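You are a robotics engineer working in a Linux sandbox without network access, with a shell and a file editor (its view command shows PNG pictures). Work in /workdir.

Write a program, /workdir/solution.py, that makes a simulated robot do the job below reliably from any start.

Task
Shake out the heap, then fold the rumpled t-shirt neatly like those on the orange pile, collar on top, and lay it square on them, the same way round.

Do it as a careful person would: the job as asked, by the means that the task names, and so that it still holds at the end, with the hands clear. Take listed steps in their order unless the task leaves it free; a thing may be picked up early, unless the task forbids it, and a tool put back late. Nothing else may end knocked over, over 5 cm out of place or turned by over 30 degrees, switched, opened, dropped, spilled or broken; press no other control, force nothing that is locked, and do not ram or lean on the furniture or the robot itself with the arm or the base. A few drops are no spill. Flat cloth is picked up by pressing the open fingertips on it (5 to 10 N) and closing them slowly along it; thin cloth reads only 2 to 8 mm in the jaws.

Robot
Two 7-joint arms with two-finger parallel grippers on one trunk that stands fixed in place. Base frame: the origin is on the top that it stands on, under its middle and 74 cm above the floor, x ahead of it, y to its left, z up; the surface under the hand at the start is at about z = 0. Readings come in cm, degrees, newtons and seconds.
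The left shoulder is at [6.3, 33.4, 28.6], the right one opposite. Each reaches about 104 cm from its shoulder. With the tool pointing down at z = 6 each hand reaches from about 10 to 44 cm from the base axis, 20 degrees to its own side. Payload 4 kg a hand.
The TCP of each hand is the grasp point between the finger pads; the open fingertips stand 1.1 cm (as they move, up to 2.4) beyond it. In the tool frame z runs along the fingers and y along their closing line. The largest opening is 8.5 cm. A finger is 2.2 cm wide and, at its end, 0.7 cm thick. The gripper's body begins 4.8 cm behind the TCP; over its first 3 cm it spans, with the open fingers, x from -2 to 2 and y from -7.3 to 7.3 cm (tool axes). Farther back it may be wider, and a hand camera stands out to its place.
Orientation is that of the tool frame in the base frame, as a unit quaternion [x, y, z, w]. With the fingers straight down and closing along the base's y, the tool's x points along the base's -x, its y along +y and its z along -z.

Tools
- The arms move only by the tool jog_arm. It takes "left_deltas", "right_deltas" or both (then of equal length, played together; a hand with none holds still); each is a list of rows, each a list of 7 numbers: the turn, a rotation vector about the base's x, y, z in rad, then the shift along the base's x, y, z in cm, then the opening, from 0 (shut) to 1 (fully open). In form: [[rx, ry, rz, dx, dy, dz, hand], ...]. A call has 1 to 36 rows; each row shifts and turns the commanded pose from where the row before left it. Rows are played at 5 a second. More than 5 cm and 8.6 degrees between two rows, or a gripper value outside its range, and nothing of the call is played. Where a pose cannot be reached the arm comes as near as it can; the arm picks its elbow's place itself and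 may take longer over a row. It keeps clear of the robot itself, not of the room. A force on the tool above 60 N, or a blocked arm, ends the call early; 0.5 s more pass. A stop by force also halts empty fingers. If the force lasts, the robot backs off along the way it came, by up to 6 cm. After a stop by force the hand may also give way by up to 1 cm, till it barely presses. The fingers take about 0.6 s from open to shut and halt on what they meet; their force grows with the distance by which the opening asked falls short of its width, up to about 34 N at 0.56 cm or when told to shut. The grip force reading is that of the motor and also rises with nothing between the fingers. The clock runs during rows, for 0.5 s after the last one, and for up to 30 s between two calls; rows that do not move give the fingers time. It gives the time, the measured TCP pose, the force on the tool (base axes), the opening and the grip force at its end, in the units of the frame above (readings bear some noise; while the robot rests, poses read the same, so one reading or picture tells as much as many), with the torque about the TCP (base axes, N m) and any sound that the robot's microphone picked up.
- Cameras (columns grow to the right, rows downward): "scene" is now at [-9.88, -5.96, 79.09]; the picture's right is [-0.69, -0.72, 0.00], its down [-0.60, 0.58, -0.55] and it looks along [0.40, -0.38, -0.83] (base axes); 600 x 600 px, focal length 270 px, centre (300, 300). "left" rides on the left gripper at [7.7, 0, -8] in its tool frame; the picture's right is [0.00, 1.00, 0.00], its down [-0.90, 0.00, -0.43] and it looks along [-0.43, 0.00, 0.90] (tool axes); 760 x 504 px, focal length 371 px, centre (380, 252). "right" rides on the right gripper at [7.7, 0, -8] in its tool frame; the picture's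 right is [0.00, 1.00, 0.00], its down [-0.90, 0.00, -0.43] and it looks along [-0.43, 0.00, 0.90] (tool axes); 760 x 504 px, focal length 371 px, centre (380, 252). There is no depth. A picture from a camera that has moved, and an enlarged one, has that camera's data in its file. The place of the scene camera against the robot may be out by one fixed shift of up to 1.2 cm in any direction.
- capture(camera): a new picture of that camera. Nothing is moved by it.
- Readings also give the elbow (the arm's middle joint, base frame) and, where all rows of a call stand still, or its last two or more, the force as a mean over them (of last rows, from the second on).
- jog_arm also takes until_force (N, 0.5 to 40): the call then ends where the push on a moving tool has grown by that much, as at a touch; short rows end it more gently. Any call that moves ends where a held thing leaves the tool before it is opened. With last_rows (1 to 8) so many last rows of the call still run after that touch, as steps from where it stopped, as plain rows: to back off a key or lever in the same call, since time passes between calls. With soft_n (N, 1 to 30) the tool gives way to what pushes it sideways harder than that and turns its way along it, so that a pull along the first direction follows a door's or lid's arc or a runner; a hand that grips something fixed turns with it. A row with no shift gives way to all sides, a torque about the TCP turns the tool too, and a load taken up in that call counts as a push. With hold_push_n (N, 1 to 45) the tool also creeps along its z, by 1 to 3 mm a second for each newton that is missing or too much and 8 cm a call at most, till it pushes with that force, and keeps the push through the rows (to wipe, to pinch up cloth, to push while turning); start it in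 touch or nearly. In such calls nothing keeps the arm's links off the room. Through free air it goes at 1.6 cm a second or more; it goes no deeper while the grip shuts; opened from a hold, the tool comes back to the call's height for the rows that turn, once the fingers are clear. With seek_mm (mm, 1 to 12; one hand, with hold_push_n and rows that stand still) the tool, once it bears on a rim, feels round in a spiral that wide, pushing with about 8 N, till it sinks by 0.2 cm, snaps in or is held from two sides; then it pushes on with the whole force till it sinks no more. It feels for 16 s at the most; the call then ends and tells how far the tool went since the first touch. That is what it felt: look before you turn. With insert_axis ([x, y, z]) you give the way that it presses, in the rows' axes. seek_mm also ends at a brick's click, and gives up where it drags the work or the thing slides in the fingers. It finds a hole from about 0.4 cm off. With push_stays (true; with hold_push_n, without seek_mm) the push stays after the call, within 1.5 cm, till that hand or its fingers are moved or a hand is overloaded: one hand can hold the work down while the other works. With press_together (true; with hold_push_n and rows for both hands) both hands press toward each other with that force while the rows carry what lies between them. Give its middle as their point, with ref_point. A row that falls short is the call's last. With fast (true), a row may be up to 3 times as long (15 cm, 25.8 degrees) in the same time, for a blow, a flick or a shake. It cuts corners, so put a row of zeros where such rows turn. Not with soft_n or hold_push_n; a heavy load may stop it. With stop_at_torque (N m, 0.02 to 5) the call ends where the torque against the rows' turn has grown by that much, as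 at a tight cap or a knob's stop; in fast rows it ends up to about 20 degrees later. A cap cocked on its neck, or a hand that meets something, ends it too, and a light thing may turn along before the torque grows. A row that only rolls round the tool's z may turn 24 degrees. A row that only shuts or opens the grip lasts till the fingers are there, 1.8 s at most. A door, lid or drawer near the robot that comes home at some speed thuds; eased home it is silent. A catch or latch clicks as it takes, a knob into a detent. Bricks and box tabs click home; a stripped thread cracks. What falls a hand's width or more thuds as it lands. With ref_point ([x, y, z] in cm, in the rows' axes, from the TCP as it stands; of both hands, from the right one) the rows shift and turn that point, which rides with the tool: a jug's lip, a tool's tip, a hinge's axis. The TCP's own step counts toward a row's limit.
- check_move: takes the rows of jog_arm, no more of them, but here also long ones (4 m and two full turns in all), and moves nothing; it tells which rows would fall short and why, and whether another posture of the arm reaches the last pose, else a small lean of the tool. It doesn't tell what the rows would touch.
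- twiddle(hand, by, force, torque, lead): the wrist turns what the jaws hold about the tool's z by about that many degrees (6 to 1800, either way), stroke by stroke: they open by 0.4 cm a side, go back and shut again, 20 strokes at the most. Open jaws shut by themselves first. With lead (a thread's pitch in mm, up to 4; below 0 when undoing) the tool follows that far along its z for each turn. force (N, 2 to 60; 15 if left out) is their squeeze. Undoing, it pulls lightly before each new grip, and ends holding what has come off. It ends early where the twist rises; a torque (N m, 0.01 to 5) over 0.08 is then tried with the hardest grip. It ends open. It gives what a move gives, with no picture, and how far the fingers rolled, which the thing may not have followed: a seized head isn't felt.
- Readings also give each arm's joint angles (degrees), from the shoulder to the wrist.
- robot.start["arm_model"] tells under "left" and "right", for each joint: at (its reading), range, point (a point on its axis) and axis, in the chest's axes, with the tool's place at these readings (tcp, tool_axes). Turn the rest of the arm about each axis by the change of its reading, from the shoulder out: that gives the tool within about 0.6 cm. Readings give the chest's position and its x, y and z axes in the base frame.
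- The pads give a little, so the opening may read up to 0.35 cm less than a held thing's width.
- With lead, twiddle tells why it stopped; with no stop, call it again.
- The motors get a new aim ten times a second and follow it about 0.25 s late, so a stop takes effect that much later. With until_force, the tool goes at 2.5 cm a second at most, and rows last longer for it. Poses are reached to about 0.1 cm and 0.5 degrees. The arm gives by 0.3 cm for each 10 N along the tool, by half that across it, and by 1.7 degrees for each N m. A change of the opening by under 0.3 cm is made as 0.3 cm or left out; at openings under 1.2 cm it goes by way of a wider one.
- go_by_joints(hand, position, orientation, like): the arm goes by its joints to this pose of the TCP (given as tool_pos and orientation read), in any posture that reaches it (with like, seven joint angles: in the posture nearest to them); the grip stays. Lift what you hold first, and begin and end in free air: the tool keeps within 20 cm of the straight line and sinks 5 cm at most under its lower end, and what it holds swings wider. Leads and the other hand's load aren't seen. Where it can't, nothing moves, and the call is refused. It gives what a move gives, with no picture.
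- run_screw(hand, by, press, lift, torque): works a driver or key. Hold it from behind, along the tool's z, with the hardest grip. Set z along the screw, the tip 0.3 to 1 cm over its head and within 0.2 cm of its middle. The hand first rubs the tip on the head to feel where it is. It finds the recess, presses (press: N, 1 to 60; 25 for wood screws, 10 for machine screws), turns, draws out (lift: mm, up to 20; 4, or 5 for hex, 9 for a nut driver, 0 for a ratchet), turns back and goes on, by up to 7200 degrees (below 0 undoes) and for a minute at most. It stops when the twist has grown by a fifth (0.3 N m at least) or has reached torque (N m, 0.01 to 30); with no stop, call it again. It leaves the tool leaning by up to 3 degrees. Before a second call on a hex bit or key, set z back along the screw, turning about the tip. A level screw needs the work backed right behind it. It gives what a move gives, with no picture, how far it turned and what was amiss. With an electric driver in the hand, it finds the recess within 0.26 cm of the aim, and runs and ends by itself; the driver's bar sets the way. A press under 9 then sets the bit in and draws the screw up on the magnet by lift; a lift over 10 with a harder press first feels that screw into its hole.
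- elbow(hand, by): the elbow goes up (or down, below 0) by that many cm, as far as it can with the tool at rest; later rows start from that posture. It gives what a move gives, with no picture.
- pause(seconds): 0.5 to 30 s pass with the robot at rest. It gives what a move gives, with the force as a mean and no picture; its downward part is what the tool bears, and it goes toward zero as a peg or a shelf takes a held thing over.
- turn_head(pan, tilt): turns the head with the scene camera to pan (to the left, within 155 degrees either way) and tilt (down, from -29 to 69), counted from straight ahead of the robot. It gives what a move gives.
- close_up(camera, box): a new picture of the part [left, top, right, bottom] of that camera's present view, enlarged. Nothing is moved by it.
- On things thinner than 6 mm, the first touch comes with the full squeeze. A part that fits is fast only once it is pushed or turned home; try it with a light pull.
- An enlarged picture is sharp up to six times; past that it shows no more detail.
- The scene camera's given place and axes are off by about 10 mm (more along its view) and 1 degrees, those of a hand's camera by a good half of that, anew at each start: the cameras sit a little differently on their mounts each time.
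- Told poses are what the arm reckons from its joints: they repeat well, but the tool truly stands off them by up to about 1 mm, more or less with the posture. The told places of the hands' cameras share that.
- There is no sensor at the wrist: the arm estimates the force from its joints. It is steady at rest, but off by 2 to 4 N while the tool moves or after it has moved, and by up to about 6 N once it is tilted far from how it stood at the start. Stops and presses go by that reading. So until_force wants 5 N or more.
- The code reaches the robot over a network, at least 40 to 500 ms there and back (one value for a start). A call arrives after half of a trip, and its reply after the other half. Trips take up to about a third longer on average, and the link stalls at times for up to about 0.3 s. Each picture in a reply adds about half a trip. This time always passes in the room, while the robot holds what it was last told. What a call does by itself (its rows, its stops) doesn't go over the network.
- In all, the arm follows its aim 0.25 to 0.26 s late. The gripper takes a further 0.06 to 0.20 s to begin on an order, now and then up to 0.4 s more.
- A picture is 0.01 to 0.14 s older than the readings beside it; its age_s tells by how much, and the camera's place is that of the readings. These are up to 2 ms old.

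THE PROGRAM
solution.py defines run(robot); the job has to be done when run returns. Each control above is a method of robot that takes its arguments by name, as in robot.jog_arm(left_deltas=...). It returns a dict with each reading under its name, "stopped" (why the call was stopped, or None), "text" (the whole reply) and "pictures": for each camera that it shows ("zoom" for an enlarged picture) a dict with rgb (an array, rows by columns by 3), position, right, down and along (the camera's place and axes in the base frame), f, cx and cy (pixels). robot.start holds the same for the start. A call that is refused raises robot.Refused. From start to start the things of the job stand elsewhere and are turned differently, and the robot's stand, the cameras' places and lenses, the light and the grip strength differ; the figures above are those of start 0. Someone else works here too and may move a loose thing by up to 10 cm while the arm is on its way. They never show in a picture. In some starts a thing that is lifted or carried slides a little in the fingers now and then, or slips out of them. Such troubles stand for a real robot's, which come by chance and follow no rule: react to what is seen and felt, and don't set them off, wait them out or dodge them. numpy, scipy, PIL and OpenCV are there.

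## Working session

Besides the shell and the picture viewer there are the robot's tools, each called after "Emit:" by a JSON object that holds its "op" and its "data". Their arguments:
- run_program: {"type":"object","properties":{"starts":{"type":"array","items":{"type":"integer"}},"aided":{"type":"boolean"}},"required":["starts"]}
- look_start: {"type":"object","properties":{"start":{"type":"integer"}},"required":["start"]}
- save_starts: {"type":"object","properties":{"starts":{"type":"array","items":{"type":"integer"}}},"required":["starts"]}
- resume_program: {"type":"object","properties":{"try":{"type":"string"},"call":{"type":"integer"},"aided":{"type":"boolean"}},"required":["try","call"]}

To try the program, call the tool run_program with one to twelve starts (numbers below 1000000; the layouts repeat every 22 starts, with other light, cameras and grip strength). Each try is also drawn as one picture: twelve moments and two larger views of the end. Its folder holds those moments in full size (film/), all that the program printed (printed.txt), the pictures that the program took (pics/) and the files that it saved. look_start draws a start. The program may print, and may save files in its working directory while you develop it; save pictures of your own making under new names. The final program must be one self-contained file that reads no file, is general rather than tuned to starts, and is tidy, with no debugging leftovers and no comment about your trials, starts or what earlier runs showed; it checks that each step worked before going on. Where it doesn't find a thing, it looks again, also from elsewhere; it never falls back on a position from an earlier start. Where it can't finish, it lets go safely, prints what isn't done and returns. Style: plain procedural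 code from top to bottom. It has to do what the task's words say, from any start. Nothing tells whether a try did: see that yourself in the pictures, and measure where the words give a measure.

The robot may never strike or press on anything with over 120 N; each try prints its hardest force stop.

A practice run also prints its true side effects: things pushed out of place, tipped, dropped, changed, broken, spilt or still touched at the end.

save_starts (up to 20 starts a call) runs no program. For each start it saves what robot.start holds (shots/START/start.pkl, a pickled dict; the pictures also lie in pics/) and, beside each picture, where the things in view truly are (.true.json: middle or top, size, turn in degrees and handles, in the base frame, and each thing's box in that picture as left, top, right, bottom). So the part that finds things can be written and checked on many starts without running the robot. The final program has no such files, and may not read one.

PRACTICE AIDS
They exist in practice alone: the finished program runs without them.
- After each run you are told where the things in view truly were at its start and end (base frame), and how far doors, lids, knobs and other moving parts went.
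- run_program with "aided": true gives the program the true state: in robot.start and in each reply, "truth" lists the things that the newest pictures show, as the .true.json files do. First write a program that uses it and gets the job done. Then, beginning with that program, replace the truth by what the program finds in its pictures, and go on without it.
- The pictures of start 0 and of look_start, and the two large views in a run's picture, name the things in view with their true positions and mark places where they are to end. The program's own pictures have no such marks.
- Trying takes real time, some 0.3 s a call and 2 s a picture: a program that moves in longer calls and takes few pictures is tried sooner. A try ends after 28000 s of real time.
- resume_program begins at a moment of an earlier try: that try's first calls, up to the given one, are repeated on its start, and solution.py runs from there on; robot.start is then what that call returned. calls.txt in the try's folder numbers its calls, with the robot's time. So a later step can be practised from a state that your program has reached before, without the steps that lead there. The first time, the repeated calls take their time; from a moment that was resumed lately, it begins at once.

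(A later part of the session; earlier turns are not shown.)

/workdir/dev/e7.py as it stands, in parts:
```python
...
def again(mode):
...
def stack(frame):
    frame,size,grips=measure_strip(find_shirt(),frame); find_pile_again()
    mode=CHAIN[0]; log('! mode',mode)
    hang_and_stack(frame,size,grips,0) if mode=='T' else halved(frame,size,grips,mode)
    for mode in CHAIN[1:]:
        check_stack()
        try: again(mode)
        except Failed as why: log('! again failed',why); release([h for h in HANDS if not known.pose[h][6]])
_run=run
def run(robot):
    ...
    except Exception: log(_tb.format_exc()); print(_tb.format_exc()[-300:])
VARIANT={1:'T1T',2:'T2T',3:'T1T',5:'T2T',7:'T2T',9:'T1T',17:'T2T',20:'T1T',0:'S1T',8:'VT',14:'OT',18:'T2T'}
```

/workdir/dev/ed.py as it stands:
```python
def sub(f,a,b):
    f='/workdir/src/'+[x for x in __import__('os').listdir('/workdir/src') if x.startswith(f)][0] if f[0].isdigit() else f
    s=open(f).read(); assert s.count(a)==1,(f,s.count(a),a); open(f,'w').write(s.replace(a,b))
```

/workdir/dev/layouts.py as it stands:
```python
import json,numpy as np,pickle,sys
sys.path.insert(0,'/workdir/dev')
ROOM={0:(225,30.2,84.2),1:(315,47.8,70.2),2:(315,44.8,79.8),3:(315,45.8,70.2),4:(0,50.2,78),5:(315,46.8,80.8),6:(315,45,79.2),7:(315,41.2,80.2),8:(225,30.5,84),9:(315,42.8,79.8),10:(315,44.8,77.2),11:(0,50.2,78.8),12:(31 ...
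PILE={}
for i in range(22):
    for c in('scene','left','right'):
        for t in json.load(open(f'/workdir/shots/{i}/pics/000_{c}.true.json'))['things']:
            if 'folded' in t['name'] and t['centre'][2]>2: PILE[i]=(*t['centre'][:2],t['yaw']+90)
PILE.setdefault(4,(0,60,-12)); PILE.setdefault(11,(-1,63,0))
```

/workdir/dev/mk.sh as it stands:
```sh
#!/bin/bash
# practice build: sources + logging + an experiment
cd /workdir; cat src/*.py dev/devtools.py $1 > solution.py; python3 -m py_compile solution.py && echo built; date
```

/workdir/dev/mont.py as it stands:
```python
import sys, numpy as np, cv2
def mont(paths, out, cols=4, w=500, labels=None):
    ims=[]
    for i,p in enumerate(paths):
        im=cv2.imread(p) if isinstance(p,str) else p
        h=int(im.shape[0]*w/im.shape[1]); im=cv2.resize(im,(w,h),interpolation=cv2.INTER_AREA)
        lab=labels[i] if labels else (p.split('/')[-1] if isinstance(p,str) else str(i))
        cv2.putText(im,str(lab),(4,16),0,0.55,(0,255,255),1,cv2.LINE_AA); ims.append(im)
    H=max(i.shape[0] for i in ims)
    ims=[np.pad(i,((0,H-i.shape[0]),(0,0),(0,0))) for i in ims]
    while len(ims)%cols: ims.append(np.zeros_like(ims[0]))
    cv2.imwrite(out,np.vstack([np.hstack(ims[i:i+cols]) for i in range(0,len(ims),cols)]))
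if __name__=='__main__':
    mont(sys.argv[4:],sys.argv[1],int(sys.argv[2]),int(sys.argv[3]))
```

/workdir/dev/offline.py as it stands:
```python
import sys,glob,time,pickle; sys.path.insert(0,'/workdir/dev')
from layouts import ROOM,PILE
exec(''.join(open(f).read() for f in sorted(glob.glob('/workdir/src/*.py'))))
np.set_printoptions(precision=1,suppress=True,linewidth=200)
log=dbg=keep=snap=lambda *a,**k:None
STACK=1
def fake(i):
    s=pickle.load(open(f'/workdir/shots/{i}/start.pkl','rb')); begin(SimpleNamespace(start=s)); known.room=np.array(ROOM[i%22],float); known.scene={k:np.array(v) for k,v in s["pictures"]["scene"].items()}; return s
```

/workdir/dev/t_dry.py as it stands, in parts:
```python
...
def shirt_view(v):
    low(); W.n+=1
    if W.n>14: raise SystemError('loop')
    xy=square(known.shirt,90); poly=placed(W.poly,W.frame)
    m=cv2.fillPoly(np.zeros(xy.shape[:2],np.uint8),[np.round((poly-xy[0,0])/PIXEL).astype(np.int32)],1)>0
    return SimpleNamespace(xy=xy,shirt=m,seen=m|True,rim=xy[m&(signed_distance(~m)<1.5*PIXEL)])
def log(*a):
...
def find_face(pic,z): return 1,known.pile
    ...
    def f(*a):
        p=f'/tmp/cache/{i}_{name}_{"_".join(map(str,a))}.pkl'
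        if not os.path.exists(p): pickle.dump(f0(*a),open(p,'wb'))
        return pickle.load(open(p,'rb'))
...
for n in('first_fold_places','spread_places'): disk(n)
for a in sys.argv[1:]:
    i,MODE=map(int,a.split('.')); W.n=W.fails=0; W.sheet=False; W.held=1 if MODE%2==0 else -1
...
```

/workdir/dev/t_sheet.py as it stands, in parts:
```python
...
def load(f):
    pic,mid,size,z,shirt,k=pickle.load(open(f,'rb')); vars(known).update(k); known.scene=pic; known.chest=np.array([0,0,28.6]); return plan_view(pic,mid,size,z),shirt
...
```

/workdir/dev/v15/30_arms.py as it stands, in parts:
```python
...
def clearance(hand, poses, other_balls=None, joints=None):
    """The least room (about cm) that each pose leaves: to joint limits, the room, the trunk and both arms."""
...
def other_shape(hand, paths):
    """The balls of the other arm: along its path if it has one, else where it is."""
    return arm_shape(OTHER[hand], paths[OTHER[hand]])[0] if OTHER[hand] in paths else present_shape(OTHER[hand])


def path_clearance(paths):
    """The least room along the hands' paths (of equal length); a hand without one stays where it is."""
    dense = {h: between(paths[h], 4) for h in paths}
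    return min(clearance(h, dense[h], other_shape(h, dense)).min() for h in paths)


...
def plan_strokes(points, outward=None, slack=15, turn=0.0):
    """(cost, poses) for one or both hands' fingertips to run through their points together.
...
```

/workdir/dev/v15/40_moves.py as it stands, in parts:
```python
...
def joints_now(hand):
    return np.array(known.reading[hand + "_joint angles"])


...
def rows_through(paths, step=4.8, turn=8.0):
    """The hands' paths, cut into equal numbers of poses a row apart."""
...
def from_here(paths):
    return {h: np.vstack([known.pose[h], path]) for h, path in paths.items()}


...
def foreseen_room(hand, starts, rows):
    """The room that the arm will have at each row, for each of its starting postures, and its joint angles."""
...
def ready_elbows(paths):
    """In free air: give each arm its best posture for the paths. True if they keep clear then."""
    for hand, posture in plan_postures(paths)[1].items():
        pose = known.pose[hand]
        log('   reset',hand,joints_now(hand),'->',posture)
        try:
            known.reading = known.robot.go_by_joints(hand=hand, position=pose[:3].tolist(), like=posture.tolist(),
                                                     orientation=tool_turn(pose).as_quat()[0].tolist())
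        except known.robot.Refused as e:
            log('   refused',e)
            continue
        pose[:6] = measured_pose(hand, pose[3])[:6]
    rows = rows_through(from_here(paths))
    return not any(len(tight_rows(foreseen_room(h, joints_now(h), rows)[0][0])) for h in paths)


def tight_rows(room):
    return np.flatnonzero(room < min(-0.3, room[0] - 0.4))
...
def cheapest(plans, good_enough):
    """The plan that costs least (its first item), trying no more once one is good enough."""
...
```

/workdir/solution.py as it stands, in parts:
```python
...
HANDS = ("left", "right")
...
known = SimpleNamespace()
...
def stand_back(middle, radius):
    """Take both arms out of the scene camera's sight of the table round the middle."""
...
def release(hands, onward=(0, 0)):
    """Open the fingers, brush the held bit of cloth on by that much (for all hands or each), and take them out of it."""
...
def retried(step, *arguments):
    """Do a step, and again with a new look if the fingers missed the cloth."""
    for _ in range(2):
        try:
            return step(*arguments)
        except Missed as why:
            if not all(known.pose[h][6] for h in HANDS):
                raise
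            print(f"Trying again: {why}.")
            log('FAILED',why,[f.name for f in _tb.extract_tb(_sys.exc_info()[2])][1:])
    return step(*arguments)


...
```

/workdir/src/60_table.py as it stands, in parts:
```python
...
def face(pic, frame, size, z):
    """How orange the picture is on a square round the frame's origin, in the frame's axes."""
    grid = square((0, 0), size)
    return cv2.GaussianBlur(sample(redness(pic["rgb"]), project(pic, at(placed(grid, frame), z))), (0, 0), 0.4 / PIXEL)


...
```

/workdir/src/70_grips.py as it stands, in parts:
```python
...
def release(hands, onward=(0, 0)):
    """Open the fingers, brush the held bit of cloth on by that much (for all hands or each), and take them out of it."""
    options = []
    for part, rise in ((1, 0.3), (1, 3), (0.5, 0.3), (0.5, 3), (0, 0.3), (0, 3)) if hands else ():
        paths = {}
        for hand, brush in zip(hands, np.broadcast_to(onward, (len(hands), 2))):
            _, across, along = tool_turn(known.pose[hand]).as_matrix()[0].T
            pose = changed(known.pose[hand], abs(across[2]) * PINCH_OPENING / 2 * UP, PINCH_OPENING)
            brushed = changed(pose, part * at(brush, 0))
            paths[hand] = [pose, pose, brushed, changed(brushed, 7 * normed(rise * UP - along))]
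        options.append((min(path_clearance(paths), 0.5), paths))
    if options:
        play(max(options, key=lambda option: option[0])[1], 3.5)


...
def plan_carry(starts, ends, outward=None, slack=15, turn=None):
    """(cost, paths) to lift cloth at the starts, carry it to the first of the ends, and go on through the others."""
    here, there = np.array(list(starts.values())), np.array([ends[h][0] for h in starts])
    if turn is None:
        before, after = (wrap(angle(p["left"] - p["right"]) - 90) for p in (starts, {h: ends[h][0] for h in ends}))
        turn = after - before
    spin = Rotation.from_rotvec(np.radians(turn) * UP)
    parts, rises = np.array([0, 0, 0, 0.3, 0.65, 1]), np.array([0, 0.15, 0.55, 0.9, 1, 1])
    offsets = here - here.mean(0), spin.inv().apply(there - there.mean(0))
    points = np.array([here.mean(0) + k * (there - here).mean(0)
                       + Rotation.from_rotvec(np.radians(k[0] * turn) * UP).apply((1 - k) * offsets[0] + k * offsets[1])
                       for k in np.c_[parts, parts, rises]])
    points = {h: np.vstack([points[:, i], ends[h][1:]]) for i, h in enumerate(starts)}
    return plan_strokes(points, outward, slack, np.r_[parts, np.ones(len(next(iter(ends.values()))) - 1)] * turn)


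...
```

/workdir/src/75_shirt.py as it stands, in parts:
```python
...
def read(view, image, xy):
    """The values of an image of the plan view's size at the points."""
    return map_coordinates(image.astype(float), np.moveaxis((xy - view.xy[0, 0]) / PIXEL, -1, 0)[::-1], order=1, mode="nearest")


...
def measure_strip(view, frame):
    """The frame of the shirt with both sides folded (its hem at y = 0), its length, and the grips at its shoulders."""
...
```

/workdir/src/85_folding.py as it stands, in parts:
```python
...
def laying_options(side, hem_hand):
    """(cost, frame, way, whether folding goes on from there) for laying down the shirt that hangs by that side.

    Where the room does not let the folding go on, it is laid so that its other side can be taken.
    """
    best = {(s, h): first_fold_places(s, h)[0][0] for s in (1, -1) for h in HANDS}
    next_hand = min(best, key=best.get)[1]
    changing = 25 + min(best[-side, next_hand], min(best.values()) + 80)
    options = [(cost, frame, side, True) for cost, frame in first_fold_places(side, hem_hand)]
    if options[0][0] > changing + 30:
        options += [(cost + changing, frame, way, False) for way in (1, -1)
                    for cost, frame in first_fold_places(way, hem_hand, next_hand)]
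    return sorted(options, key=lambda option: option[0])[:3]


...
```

View /workdir/view/pl.png

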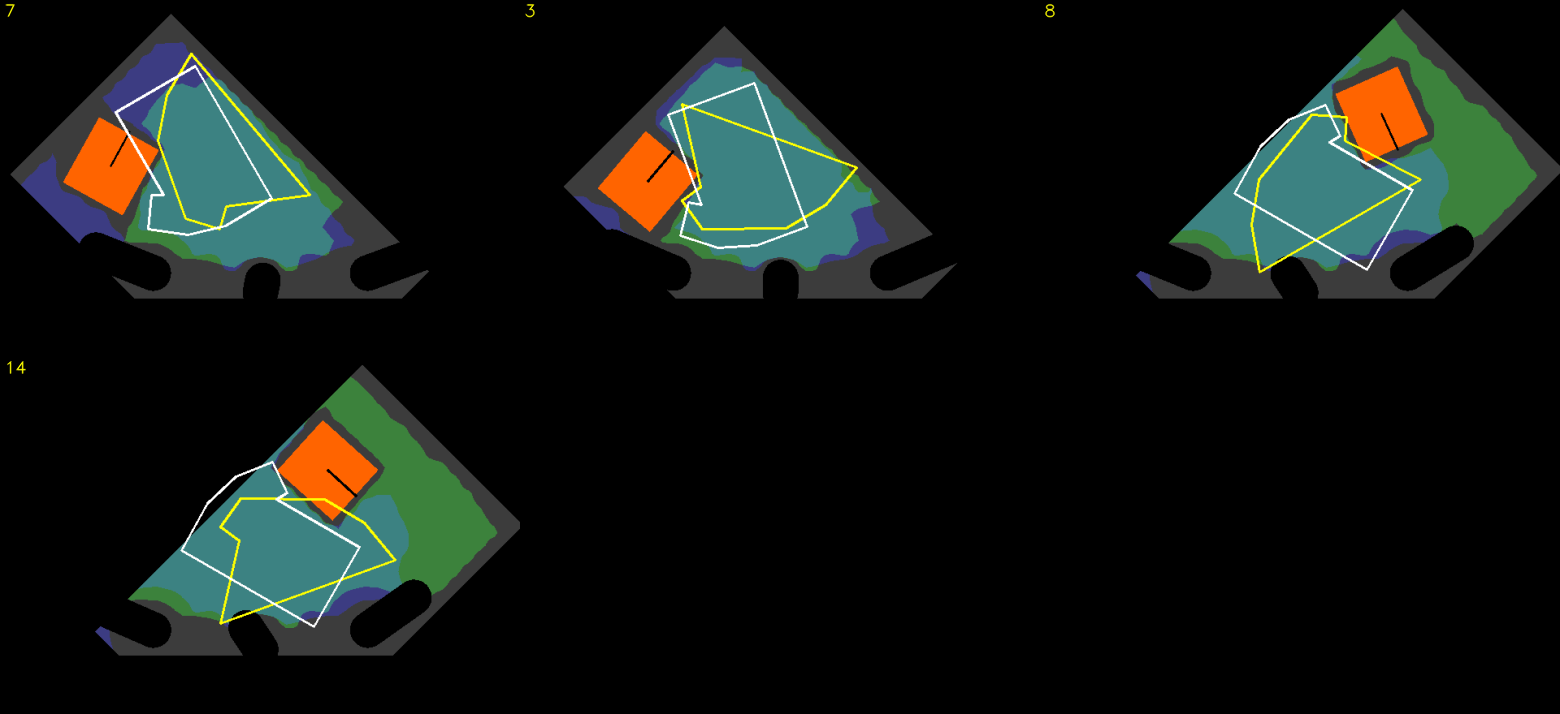

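```bash
cd /workdir; python - <<'E'
exec(open('dev/ed.py').read())
sub('70','''        options.append((min(path_clearance(paths), 0.5), paths))
''','''        rows = rows_through(from_here(paths))
        options.append((min(0.5, *(foreseen_room(h, joints_now(h), rows)[0][0, 1:].min() for h in hands)), paths))
        if options[-1][0] == 0.5:
            break
''')
sub('85','if options[0][0] > changing + 30:','if options[0][0] > changing:')
sub('dev/e7.py',"VARIANT={1:'T1T',2:'T2T',3:'T1T',5:'T2T',7:'T2T',9:'T1T',17:'T2T',20:'T1T',0:'S1T',8:'VT',14:'OT',18:'T2T'}","VARIANT={1:'T1T',2:'TT1',3:'T1T',5:'TTT',7:'T1T',9:'TT1',17:'TTT',20:'T1T',0:'S1T',8:'T2T',14:'T2T',18:'V2T'}")
E
rm -rf /tmp/cache/*spread*; bash dev/mk.sh dev/e7.py; (python dev/t_dry.py 1.1 2.0 3.1 5.0 7.0 9.0 > /tmp/a.txt 2>&1 & python dev/t_dry.py 17.1 20.0 0.1 8.1 14.0 18.0 > /tmp/b.txt 2>&1; wait); cat /tmp/a.txt /tmp/b.txt | cut -c1-700
```

```text
built
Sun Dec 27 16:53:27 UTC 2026
1.1: spread 60 | take 12 | Z1l 97 [ 51.  31. 130.] True | B 1 | stack 54 | DONE ! move 3 | DONE stack 56 | DONE cpu 30.8 sim 187.7 resets 4
2.0: spread 168 | spread 95 | spread 56 | take 54 | Z-1l 123 [ 62.  23. 120.] True | B 13 | stack 50 | DONE stack 27 | DONE ! move 1 | DONE cpu 29.2 sim 181.0 resets 6
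3.1: spread 197 | spread 25 | take 66 | Z1r 130 [58.  1. 60.] True | B 13 | stack 58 | DONE ! move 3 | DONE stack 51 | DONE cpu 33.4 sim 185.1 resets 6
5.0: spread 20 | take 21 | Z-1r 88 [ 49. -13.  50.] True | B 8 | stack 59 | DONE stack 40 | DONE stack 40 | DONE cpu 29.5 sim 190.5 resets 8
7.0: spread 25 | LOW 0.2 right [10.  9. 32.] | take 45 | Z-1r 218 [48. -7. 40.] True | B 43 | stack 77 | DONE ! move 1 | DONE stack 41 | DONE cpu 34.7 sim 190.4 resets 7
9.0: spread 352 | spread 223 | spread 38 | take 27 | Z-1l 104 [ 58.  21. 120.] True | B 11 | stack 54 | LOW -0.8 left [15.  5.  6.] | DONE stack 25 | DONE ! move 1 | DONE cpu 33.9 sim 183.0 resets 4
17.1: spread 172 | spread 59 | take 16 | Z1l 114 [ 57.  41. 130.] True | B 4 | stack 60 | DONE stack 29 | DONE stack 29 | DONE cpu 36.5 sim 185.9 resets 5
20.0: spread 21 | take 11 | Z-1r 137 [ 47. -13.  50.] True | LOW -0.7 right [ 37. -22.   6.] | B 13 | stack 74 | DONE ! move 0 | DONE stack 34 | ! again failed no clear way for the hands | DONE cpu 27.3 sim 162.9 resets 5
0.1: spread 29 | take 24 | Z1r 92 [ 16. -22. 300.] True | B 8 | ! halve S 11 | ! move 13 | DONE ! move 8 | DONE stack 24 | DONE cpu 28.1 sim 185.5 resets 0
8.1: spread 26 | take 23 | Z1r 251 [ 58. -50.  20.] True | B 10 | stack 30 | DONE ! move 7 | DONE stack 20 | DONE cpu 22.2 sim 181.3 resets 3
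14.0: spread 18 | take 59 | Z-1l 294 [  5.  -1. 270.] True | B 21 | stack 73 | DONE ! move 6 | DONE stack 26 | DONE cpu 28.4 sim 186.2 resets 4
18.0: spread 29 | take 23 | Z-1r 76 [ 16. -26. 330.] True | B 7 | ! halve V 71 | ! move 12 | LOW -0.3 left [20. -1.  6.] | DONE ! move 7 | DONE stack 20 | DONE cpu 38.3 sim 201.0 resets 7
```

```bash
cd /workdir; cat > /tmp/p.py <<'E'
s=open('/workdir/dev/t_dry.py').read()
s=s.replace("for a in sys.argv[1:]:","""_pc=plan_carry
def plan_carry(starts,ends,outward=None,slack=15,turn=None):
    c,p=_pc(starts,ends,outward,slack,turn)
    if c>float(os.environ.get('C',1e9)):
        print('\\n  carry',round(c),[f.name for f in _tb.extract_stack()][-5:-1])
        for h in p:
            r=clearance(h,p[h],other_shape(h,p)); r0=clearance(h,p[h])
            for q,a,a0 in zip(p[h],r,r0): print('     ',h,q.round()[:6],round(a,1),round(a0,1))
    return c,p
for a in sys.argv[1:]:""")
open('/workdir/dev/t_dry.py','w').write(s)
E
python /tmp/p.py; C=150 V=1 python dev/t_dry.py 8.1 | cut -c1-200 | head -120
```

```text
8.1: spread 26 | take 23 | 
  carry 958 ['fold_and_stack', 'fold_first_side', 'cheapest', 'plans']
      left [ 35.   3.  57. -89.  17. -10.] 4.1 4.1
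      left [ 35.   3.  57. -89.  17. -10.] 4.1 4.1
      left [ 35.   3.  57. -89.  17. -10.] 4.1 4.1
      left [  36.   12.   57. -107.   17.  -10.] 3.5 3.5
      left [  37.   21.   57. -128.   17.  -10.] 3.0 3.0
      left [  37.   27.   57. -149.   17.  -10.] 2.8 2.8
      left [  37.   27.   53. -149.   17.  -10.] 2.4 2.4
      left [  40.   18.   46. -149.   17.  -10.] 3.0 3.0
      left [  46.    5.   33. -149.   17.  -10.] 5.0 5.0
      left [  52.   -8.   23. -149.   17.  -10.] 6.0 6.0
      left [  59.  -23.   11. -149.   17.  -10.] 5.2 5.2
      left [  53.  -12.   15. -149.    7.   -7.] 7.1 7.1
      left [  48.   -4.   12. -149.    7.   -7.] 5.3 5.3
      left [  46.   -1.    4. -149.    7.   -7.] 3.6 3.6
      right [ 36. -32.  48. 106.  -3. -10.] 1.9 1.9
      right [ 36. -32.  48. 106.  -3. -10.] 1.6 1.6
      right [ 36. -33.  50. 106.   0.  10.] 1.3 1.3
      right [ 25. -24.  51.  88.  16.  39.] -0.3 -0.3
      right [ 16.  -8.  52.  67. -10.   0.] -0.9 -0.9
      right [  7.   8.  51.  46. -39.  16.] 3.0 3.0
      right [  7.   7.  47.  46. -39.  16.] 2.8 2.8
      right [ 11.  -1.  40.  46. -39.  16.] 2.1 2.1
      right [ 17. -14.  27.  46. -39.  16.] 4.9 4.9
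      right [ 21. -23.  17.  46. -28.  11.] 5.5 5.5
      right [ 26. -34.   6.  46. -28.  11.] 6.1 6.1
      right [ 24. -31.   7.  46. -28.  11.] 6.0 6.0
      right [ 23. -28.   6.  46. -28.  11.] 5.5 5.5
      right [ 22. -27.   4.  46. -28.  11.] 4.4 4.4

  carry 305 ['fold_and_stack', 'fold_first_side', 'cheapest', 'plans']
      left [ 35.   3.  57. -89.  17. -10.] 4.1 4.1
      left [ 35.   3.  57. -89.  17. -10.] 4.1 4.1
      left [ 35.   3.  57. -89.  17. -10.] 4.1 4.1
      left [ 28.  -4.  58. -83.  10. -17.] 4.2 4.2
      left [ 19. -13.  57. -76.  -0. -30.] 4.5 4.5
      left [ 10. -23.  57. -69. -16. -39.] 2.4 3.4
      left [ 11. -23.  53. -69. -16. -39.] 3.5 3.8
      left [ 20. -21.  46. -69. -16. -39.] 5.3 5.3
      left [ 34. -18.  33. -69. -16. -39.] 6.7 6.7
      left [ 48. -14.  23. -69. -16. -39.] 8.1 8.1
      left [ 63. -10.  11. -69. -16. -39.] 2.9 2.9
      left [ 52. -14.  15. -69. -16. -39.] 7.9 7.9
      left [ 43. -17.  11. -69. -16. -39.] 6.5 6.5
      left [ 39. -19.   4. -69. -16. -39.] 2.1 2.1
      right [ 36. -32.  48. 106.  -3. -10.] 1.9 1.9
      right [ 36. -32.  48. 103.  -3. -10.] 1.6 1.6
      right [ 36. -32.  50. 101.  -0. -10.] 1.3 1.3
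      right [ 31. -41.  51. 105.  28.  11.] 1.6 1.6
      right [ 27. -50.  52. 109.  10.   0.] 1.2 1.2
      right [ 23. -58.  52. 114. -21. -21.] 0.7 0.7
      right [ 24. -57.  47. 112. -30. -30.] 2.1 2.1
      right [ 32. -56.  41. 109. -21. -21.] 4.5 4.5
      right [ 46. -52.  28. 107. -10. -17.] 6.5 6.5
      right [ 55. -50.  17. 105.  -0. -20.] 7.0 7.0
      right [ 66. -46.   6. 102.  10. -17.] 1.9 1.9
      right [ 63. -48.   8. 100.  10. -17.] 3.2 3.2
      right [ 60. -49.   6.  98.  10. -17.] 4.3 4.3
      right [ 59. -49.   4.  96.  10. -17.] 3.8 3.8

  carry 279 ['fold_and_stack', 'fold_first_side', 'cheapest', 'plans']
      left [ 35.   3.  57. -89.  17. -10.] 4.1 4.1
      left [ 35.   3.  57. -89.  17. -10.] 4.1 4.1
      left [ 35.   3.  57. -89.  17. -10.] 4.1 4.1
      left [ 29.  -3.  58. -83.  10. -17.] 4.3 4.3
      left [ 22. -11.  58. -76.  -0. -20.] 3.0 3.0
      left [ 14. -19.  57. -69. -11. -28.] 3.7 3.7
      left [ 15. -19.  53. -69. -11. -28.] 4.7 4.7
      left [ 23. -18.  46. -69.  -0. -20.] 5.8 5.8
      left [ 37. -14.  33. -69.  -0. -20.] 6.5 6.5
      left [ 51. -11.  23. -69.  -0. -20.] 7.5 7.5
      left [ 67.  -7.  11. -69.  -0. -20.] 4.3 4.3
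      left [ 55. -11.  15. -69.  -0. -20.] 6.9 6.9
      left [ 46. -14.  12. -69.  -0. -20.] 5.4 5.4
      left [ 43. -16.   4. -69.  -0. -20.] 3.5 3.5
      right [ 36. -32.  48. 106.  -3. -10.] 1.9 1.9
      right [ 36. -32.  48. 103.  -3. -10.] 1.6 1.6
      right [ 36. -32.  50. 101.  -0. -10.] 1.3 1.3
      right [ 32. -40.  51. 105.  28.  11.] 1.5 1.5
      right [ 29. -47.  52. 109.  20.   0.] 1.6 1.6
      right [ 26. -54.  52. 114.   7.  -7.] 1.0 1.0
      right [ 26. -54.  47. 112.   7.  -7.] 1.0 1.0
      right [ 36. -52.  41. 109.  -7.  -7.] 2.8 2.8
      right [ 50. -49.  28. 107.  -3. -10.] 6.4 6.4
      right [ 59. -46.  17. 105.  -0. -10.] 6.0 6.0
      right [ 70. -42.   6. 102.  10. -17.] 1.9 1.9
      right [ 67. -44.   8. 100.  10. -17.] 3.2 3.2
      right [ 64. -45.   6.  98.  10. -17.] 4.5 4.5
      right [ 63. -45.   4.  96.  10. -17.] 4.4 4.4
Z1r 251 [ 58. -50.  20.] True | B 10 | stack 30 | DONE ! move 7 | DONE stack 20 | DONE cpu 23.2 sim 181.3 resets 3
```

```bash
cd /workdir; python - <<'E'
exec(open('dev/ed.py').read())
sub('70','''    points = {h: np.vstack([points[:, i], ends[h][1:]]) for i, h in enumerate(starts)}
    return plan_strokes(points, outward, slack, np.r_[parts, np.ones(len(next(iter(ends.values()))) - 1)] * turn)
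''','''    turns, bow = np.r_[parts, np.ones(len(next(iter(ends.values()))) - 1)] * turn, np.array([[0, 0, 0.3, 1, 1, 0]]).T
    return cheapest((plan_strokes({h: np.vstack([points[:, i] + bow * bulge, ends[h][1:]]) for i, h in enumerate(starts)},
                                  outward, slack, turns) for bulge in ([0, 0, 0], [7, 0, 0], [0, 0, -5], [14, 0, -3], [-7, 0, 0])), 45)
''')
E
bash dev/mk.sh dev/e7.py; (python dev/t_dry.py 1.1 2.0 3.1 5.0 7.0 9.0 > /tmp/a.txt 2>&1 & python dev/t_dry.py 17.1 20.0 0.1 8.1 14.0 18.0 > /tmp/b.txt 2>&1; wait); cat /tmp/a.txt /tmp/b.txt | cut -c1-700
```

```text
built
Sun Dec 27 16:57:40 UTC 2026
1.1: spread 59 | take 12 | Z1l 97 [ 51.  31. 130.] True | B 1 | stack 48 | DONE ! move 3 | DONE stack 53 | DONE cpu 34.1 sim 185.7 resets 3
2.0: spread 168 | spread 95 | spread 55 | LOW -1.6 left [10. 30. 17.] | take 52 | Z-1l 122 [ 61.  20. 110.] True | B 13 | stack 44 | DONE stack 27 | DONE ! move 1 | DONE cpu 31.3 sim 191.0 resets 7
3.1: spread 197 | spread 25 | take 66 | Z1r 127 [58.  1. 60.] True | LOW 0.2 left [ 9. -2. 57.] | B 13 | stack 56 | DONE ! move 3 | DONE stack 50 | ! again failed no clear way for the hands | DONE cpu 32.9 sim 167.3 resets 7
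5.0: spread 21 | take 21 | Z-1r 88 [ 49. -13.  50.] True | B 8 | stack 56 | DONE stack 40 | ! again failed no clear way for the hands | DONE stack 40 | ! again failed no clear way for the hands | DONE cpu 24.2 sim 148.2 resets 4
7.0: spread 25 | LOW 0.2 right [10.  9. 32.] | take 45 | Z-1r 218 [48. -7. 40.] True | B 43 | stack 76 | DONE ! move 1 | DONE stack 41 | DONE cpu 24.7 sim 190.2 resets 7
9.0: spread 347 | spread 222 | spread 37 | take 27 | Z-1l 103 [ 58.  21. 120.] True | B 11 | stack 52 | LOW -0.8 left [15.  5.  6.] | DONE stack 25 | DONE ! move 1 | DONE cpu 37.5 sim 185.8 resets 5
17.1: spread 178 | spread 58 | take 16 | Z1l 114 [ 57.  41. 130.] True | B 4 | stack 57 | DONE stack 29 | DONE stack 29 | DONE cpu 33.9 sim 189.5 resets 6
20.0: spread 21 | take 11 | Z-1r 137 [ 47. -13.  50.] True | LOW -1.4 right [ 41. -16.   4.] | B 13 | stack 71 | DONE ! move 0 | DONE stack 34 | ! again failed no clear way for the hands | DONE cpu 23.2 sim 168.1 resets 8
0.1: spread 29 | take 24 | Z1r 90 [ 16. -22. 300.] True | B 8 | ! halve S 11 | ! move 13 | DONE ! move 8 | DONE stack 24 | DONE cpu 20.3 sim 185.7 resets 0
8.1: spread 26 | take 23 | Z1r 91 [ 16. -22. 300.] True | B 8 | stack 22 | DONE ! move 7 | DONE stack 20 | DONE cpu 23.2 sim 178.1 resets 1
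14.0: spread 18 | take 25 | Z-1r 108 [ 16. -22. 330.] True | B 5 | stack 31 | DONE ! move 6 | DONE stack 26 | DONE cpu 20.4 sim 179.2 resets 4
18.0: spread 29 | take 23 | Z-1r 76 [ 16. -26. 330.] True | B 7 | ! halve V 71 | ! move 12 | LOW -0.3 left [20. -1.  6.] | DONE ! move 7 | DONE stack 20 | DONE cpu 25.6 sim 201.0 resets 7
```

```bash
cd /workdir; cat dev/t_stuck.py; python dev/t_stuck.py /tmp/stuck5.pkl | cut -c1-220 | head -40
```

```text
exec(open('/workdir/dev/offline.py').read())
d,o=pickle.load(open(sys.argv[1],'rb')); vars(known).update(d)
g=o[0]
for h in HANDS: print(h,known.pose[h].round(),joints_now(h).round(),'->',g.get(h,np.zeros(1)).round())
print('start',path_clearance({h:[known.pose[h]]*2 for h in g}),'goal',path_clearance({h:[g[h]]*2 for h in g}))
for h in g: print(h,'alone',clearance(h,g[h]),'play',arm_shape(h,g[h])[1],'room',room_clearance(arm_shape(h,g[h])[0],ELBOW_DRIFT),'vs present',path_clearance({h:[g[h]]*2}),'ways',len(list(islice(clear_ways({h:g[h]}),5))))
W=list(islice(clear_ways(g),5)); print('ways',len(W))
for w in W:
    rows=rows_through(from_here(w))
    for h in w:
        starts=np.vstack([joints_now(h)]+list(postures(h,known.pose[h]))); print(h,[round(swing_room(h,p),1) for p in starts],foreseen_room(h,starts,rows)[0].min(1))
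left [52. 47. 15. 61.  6. 21.  4.] [  9.  29.  20. 107.  17.  38. -66.] -> [52. 47. 15. 61.  6. 21.  4.]
right [ 44.  28.  15.  31. -16.  39.   4.] [ 33.  57. -22.  62. -28.  50.   4.] -> [39. 35. 15. 46. 24. 32.  4.]
start 3.365140281014149 goal 2.5273932087482183
left alone [3.4] play [5.3] room [3.4] vs present 3.365140281014149 ways 5
right alone [2.5] play [2.5] room [12.] vs present 2.5273932087482183 ways 5
ways 5
left [np.float64(3.4), np.float64(3.4), np.float64(3.4), np.float64(3.4), np.float64(3.4), np.float64(3.4)] [3.3 3.3 3.3 3.3 3.3 3.3]
right [np.float64(4.0), np.float64(4.5), np.float64(4.1), np.float64(5.0), np.float64(-0.7), np.float64(5.4)] [-1.  -3.8 -1.2 -6.9 -0.7 -9.7]
left [np.float64(3.4), np.float64(3.4), np.float64(3.4), np.float64(3.4), np.float64(3.4), np.float64(3.4)] [2.9 2.9 2.9 2.9 2.9 2.9]
right [np.float64(4.0), np.float64(4.5), np.float64(4.1), np.float64(5.0), np.float64(-0.7), np.float64(5.4)] [-0.9 -3.6 -1.1 -6.8 -0.7 -9.7]
left [np.float64(3.4), np.float64(3.4), np.float64(3.4), np.float64(3.4), np.float64(3.4), np.float64(3.4)] [2.8 2.8 2.8 2.8 2.8 2.8]
right [np.float64(4.0), np.float64(4.5), np.float64(4.1), np.float64(5.0), np.float64(-0.7), np.float64(5.4)] [-1.4 -4.1 -1.6 -7.1 -2.2 -9.7]
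left [np.float64(3.4), np.float64(3.4), np.float64(3.4), np.float64(3.4), np.float64(3.4), np.float64(3.4)] [2.9 2.9 2.9 2.9 2.9 2.9]
right [np.float64(4.0), np.float64(4.5), np.float64(4.1), np.float64(5.0), np.float64(-0.7), np.float64(5.4)] [-0.8 -3.6 -1.  -6.7 -0.7 -9.7]
left [np.float64(3.4), np.float64(3.4), np.float64(3.4), np.float64(3.4), np.float64(3.4), np.float64(3.4)] [1.8 1.8 1.8 1.8 1.8 1.8]
right [np.float64(4.0), np.float64(4.5), np.float64(4.1), np.float64(5.0), np.float64(-0.7), np.float64(5.4)] [-0.4 -3.2 -0.7 -6.5 -0.7 -9.7]
```

```bash
cd /workdir; python - <<'E'
exec(open('dev/ed.py').read())
sub('dev/e7.py',"""        try: again(mode)
        except Failed as why: log('! again failed',why); release([h for h in HANDS if not known.pose[h][6]])
""","""        for _ in range(2):
            try: again(mode); break
            except Failed as why: log('! again failed',why); release([h for h in HANDS if not known.pose[h][6]]); stand_back(known.pile,20)
""")
E
bash dev/mk.sh dev/e7.py; (python dev/t_dry.py 3.1 > /tmp/a.txt 2>&1 & python dev/t_dry.py 5.0 > /tmp/b.txt 2>&1; wait); cat /tmp/a.txt /tmp/b.txt | cut -c1-700; mkdir -p dev/v16; cp src/*.py dev/e7.py dev/v16/; python -m pyflakes solution.py 2>/dev/null | head
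```

```text
built
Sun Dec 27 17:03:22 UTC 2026
3.1: spread 197 | spread 25 | take 66 | Z1r 127 [58.  1. 60.] True | LOW 0.2 left [ 9. -2. 57.] | B 13 | stack 56 | DONE ! move 3 | DONE stack 50 | ! again failed no clear way for the hands | stack 50 | DONE cpu 38.2 sim 197.8 resets 10
5.0: spread 21 | take 21 | Z-1r 88 [ 49. -13.  50.] True | B 8 | stack 56 | DONE stack 40 | ! again failed no clear way for the hands | stack 40 | DONE stack 40 | DONE cpu 27.9 sim 194.6 resets 7
```

```bash
cd /workdir; cat dev/offline.py; sed -n 1,15p dev/t_sheet.py; ls runs/015_start*/view_*strip*.pkl runs/015_start*/view_*pile*.pkl runs/015_start*/view_*endclose*.pkl | head -50; cat dev/sum.py; cat dev/m.py; cat dev/t_fr.py
```

```text
import sys,glob,time,pickle; sys.path.insert(0,'/workdir/dev')
from layouts import ROOM,PILE
exec(''.join(open(f).read() for f in sorted(glob.glob('/workdir/src/*.py'))))
np.set_printoptions(precision=1,suppress=True,linewidth=200)
log=dbg=keep=snap=lambda *a,**k:None
STACK=1
def fake(i):
    s=pickle.load(open(f'/workdir/shots/{i}/start.pkl','rb')); begin(SimpleNamespace(start=s)); known.room=np.array(ROOM[i%22],float); known.scene={k:np.array(v) for k,v in s["pictures"]["scene"].items()}; return s
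exec(open('/workdir/dev/offline.py').read())
from mont import mont
def load(f):
    pic,mid,size,z,shirt,k=pickle.load(open(f,'rb')); vars(known).update(k); known.scene=pic; known.chest=np.array([0,0,28.6]); return plan_view(pic,mid,size,z),shirt
def show(v,shirt,lines=(),pts=()):
    im=cv2.resize(v.rgb,None,fx=2,fy=2); px=lambda p:np.round((np.asarray(p)[...,:2]-v.xy[0,0])/PIXEL*2).astype(np.int32)
    im[cv2.resize((~v.seen).astype(np.uint8),None,fx=2,fy=2)>0]//=2
    for l,c in lines: cv2.polylines(im,[px(l)],True,c,2)
    for p,c in pts: cv2.circle(im,tuple(px(p).tolist()),6,c,-1)
    lab=[('0123N'[i],px(c)) for i,c in enumerate(shirt['own_corners']+[shirt['neck']])] if shirt else []
    for t,p in lab: cv2.circle(im,tuple(p.tolist()),4,(0,0,255),-1)
    im=np.ascontiguousarray(np.rot90(im[::-1],1)); n=len(im)
    for t,(u,w) in lab: cv2.putText(im,t,(int(n-1-w),int(n-1-u)),0,0.8,(0,255,255),2)
    return im[...,::-1].copy()
if __name__=='__main__':
runs/015_start0/view_012_pile.pkl
runs/015_start0/view_116_strip.pkl
runs/015_start0/view_123_pile.pkl
runs/015_start0/view_137_endclose.pkl
runs/015_start1/view_012_pile.pkl
runs/015_start13/view_012_pile.pkl
runs/015_start13/view_106_strip.pkl
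runs/015_start13/view_111_strip.pkl
runs/015_start13/view_116_strip.pkl
runs/015_start17/view_012_pile.pkl
runs/015_start17/view_139_strip.pkl
runs/015_start17/view_147_pile.pkl
runs/015_start17/view_162_endclose.pkl
runs/015_start2/view_012_pile.pkl
runs/015_start20/view_013_pile.pkl
runs/015_start20/view_144_strip.pkl
runs/015_start20/view_152_pile.pkl
runs/015_start20/view_170_endclose.pkl
runs/015_start3/view_012_pile.pkl
runs/015_start5/view_012_pile.pkl
runs/015_start6/view_012_pile.pkl
runs/015_start6/view_113_strip.pkl
runs/015_start6/view_115_strip.pkl
runs/015_start6/view_117_strip.pkl
runs/015_start7/view_013_pile.pkl
runs/015_start7/view_123_strip.pkl
runs/015_start7/view_130_pile.pkl
runs/015_start7/view_146_endclose.pkl
runs/015_start8/view_012_pile.pkl
runs/015_start8/view_110_strip.pkl
runs/015_start8/view_117_pile.pkl
runs/015_start8/view_131_endclose.pkl
runs/015_start9/view_012_pile.pkl
import sys,re,glob
run=sys.argv[1]
def r1(l): return re.sub(r'(\.\d)\d+',r'\1',re.sub(' +',' ',l.replace('np.float64','').replace('(','').replace(')','').replace("'",'')))
for d in ([f'/workdir/runs/{run}_start{s}' for s in sys.argv[2:]] or sorted(glob.glob(f'/workdir/runs/{run}_start*'))):
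    out=[]; n=0; last=''
    for l in open(d+'/log.txt'):
        l=l.rstrip(); m=re.match(r'\[(\d+) (\w+)',l)
        if m:
            n=m.group(1)
            if 'left the tool' in l: out.append(f'{n}:SLIP')
            elif re.search(r'stopped|out of reach|blocked',l) and m.group(2)!='elbow': out.append(f'{n}:'+re.search(r'(stopped|out of reach|blocked).{0,30}',l).group(0))
            w=re.search(r'wall=\d+/(\d+)',l); wall=w.group(1) if w else wall
        elif l.startswith('PINCH'): out.append('P'+l[6:].replace(' ','').replace('0.','.'))
        elif l.startswith('  File'): out.append(l.split()[-1])
        elif l.startswith('  stretch'):
            if out[-1].startswith('st'): out.pop()
            out.append('st'+'/'.join(l.split()[1:]))
        elif l.startswith('sheet'): out.append(f'{n}:sheet '+l.split()[1])
        elif l.startswith('take side'): out.append('take '+r1(l.split()[-1]))
        elif l.startswith('first fold'): out.append(f'{n}:Z '+' '.join(l.split()[2:5]))
        elif l.startswith('second fold'): out.append(f'{n}:B '+l.split()[3])
        elif l.startswith('FAILED'):
            t=f'F {l[7:30]}@'+r1(l.split('[')[-1].split(',')[-3 if l.count(',')>2 else 0])
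            if t!=last: out.append(f'{n}:'+t)
            last=t; continue
        elif l.startswith(('stack','!')): out.append(f'{n}:'+r1(l))
    print(d.split('start')[-1],f'({wall}s)',' '.join(out))
# m.py RUN cols width pattern[,pattern] [starts]: montage of debug pictures
import sys,glob,re; sys.path.insert(0,'/workdir/dev'); from mont import mont
run,cols,w,pat=sys.argv[1:5]; fs=[]
for d in ([f'/workdir/runs/{run}_start{s}' for s in sys.argv[5:]] or sorted(glob.glob(f'/workdir/runs/{run}_start*'))):
    fs+=[f for f in sorted(glob.glob(d+'/dbg_*.png')) if f.split('_')[-1][:-4] in pat.split(',')]
mont(fs,'/workdir/view/m.png',int(cols),int(w),[f.split('start')[-1].replace('/dbg_',' ')[:-4] for f in fs]); print(len(fs))
# t_fr.py RUN cols k name[,name] [starts]: views in their logged frames
exec(open('/workdir/dev/t_z.py').read().split('\nif __name__')[0])
run,cols,k,names=sys.argv[1:5]; ims=[];labs=[]
BOX=dict(z=((-32,-8),(32,54)),drawn=((-32,-8),(32,54)),strip=((-18,-8),(18,54)),packet=((-18,18),(18,54)))
for d in ([f'/workdir/runs/{run}_start{s}' for s in sys.argv[5:]] or sorted(glob.glob(f'/workdir/runs/{run}_start*'))):
    n=0; seen=set()
    for l in open(d+'/log.txt'):
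        m=re.match(r'\[(\d+) ',l); n=int(m[1]) if m else n
        m=re.match(r'FRAME (\w+) \[(.*)\]',l)
        if m and m[1] in names.split(',') and (m[1],m[2]) not in seen:
            seen.add((m[1],m[2])); frame=np.array(m[2].split(),float); f=f'{d}/view_{n:03d}_{m[1]}.pkl'
            if not glob.glob(f): continue
            im,px,shirt=shirt_frame_view(f,frame,*BOX.get(m[1],BOX['packet']),int(k))
            for x in(-10.6,10.6): cv2.polylines(im,[px([[x,0],[x,46.5]])],True,(255,255,0),1)
            if m[1] in('z','drawn'): cv2.polylines(im,[px(OUTLINE)],True,(0,255,0),1)
            if shirt:
                for i,c in enumerate(within(np.array(shirt['own_corners']+[shirt['neck']]),frame)): cv2.circle(im,tuple(px(c).tolist()),3,(0,0,255),-1); cv2.putText(im,'0123N'[i],tuple(px(c).tolist()),0,0.6,(0,255,255),2)
            cv2.putText(im,f"{d.split('start')[-1]} {n} {m[1]}",(3,18),0,0.6,(255,255,0),2); ims.append(im[...,::-1])
H=max(i.shape[0] for i in ims); W=max(i.shape[1] for i in ims); cols=int(cols)
out=np.zeros((-(-len(ims)//cols)*H,cols*W,3),np.uint8)
for j,i in enumerate(ims): out[j//cols*H:j//cols*H+i.shape[0],j%cols*W:j%cols*W+i.shape[1]]=i
cv2.imwrite('/workdir/view/m.png',out); print(out.shape)
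```

```bash
cd /workdir; cat > /tmp/q.py <<'E'
exec(open('/workdir/dev/t_sheet.py').read().split("\nif __name__")[0])
import re
log=lambda *a: print(*a) if a[0].startswith('!') else None
for s,n,p0,p1,e in ((0,116,12,123,137),(17,139,12,147,162),(20,144,13,152,170),(7,123,13,130,146)):
    d=f'/workdir/runs/015_start{s}/'
    fr=[np.array(m.split(),float) for m in re.findall(r'FRAME strip \[(.*)\]',open(d+'log.txt').read())][-1]
    v,sh=load(d+f'view_{n}_strip.pkl'); print(measure_strip(shirt_view(v),fr))
    v,_=load(d+f'view_{p0:03d}_pile.pkl'); known.pile_face=face(v.pic,known.pile,18,v.z); P=known.pile.copy()
    for f in (f'view_{p1}_pile.pkl',f'view_{e}_endclose.pkl'):
        v,_=load(d+f); known.pile=P; l,g=find_face(v.pic,v.z); print(round(l,2),g-P)
E
python /tmp/q.py
```

```text
! strip [22.1 21.5] out [ 11.2 -11.3] len 47.5 shoulders [45.6 47. ]
(array([ 14.5, -22.9, -59.9]), np.float64(47.545511351342064), array([[ 8.7, 42.3],
       [-8.7, 43.7]]))
1.0 [0. 0. 0.]
0.39 [ 6.7 11.  30. ]
! strip [18.1 20.1] out [ 11.5 -10.2] len 48.0 shoulders [46.6 46.9]
(array([  56.6,   28.4, -235.7]), np.float64(47.95900147701855), array([[ 8. , 43.3],
       [-8. , 43.6]]))
1.0 [-0.2  0.8 -5. ]
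0.68 [-0.2 -2.7 -3. ]
! strip [19.7 20.6] out [ 11.3 -10.6] len 47.9 shoulders [43.5 46.7]
(array([57.1,  2.4, 60.1]), np.float64(47.92234411234997), array([[ 8.3, 40.2],
       [-8.3, 43.4]]))
0.99 [ 0.2 -0.2 -1. ]
0.46 [-11.2   6.3  30. ]
! strip [17.2 24.7] out [ 19.6 -12.8] len 48.2 shoulders [46.4 46.7]
(array([56.9, 13.3, 68.8]), np.float64(48.20750994597288), array([[ 10.3,  43.1],
       [-10.3,  43.4]]))
0.99 [0.1 0.2 0. ]
0.49 [-0.8  1.   0. ]
```

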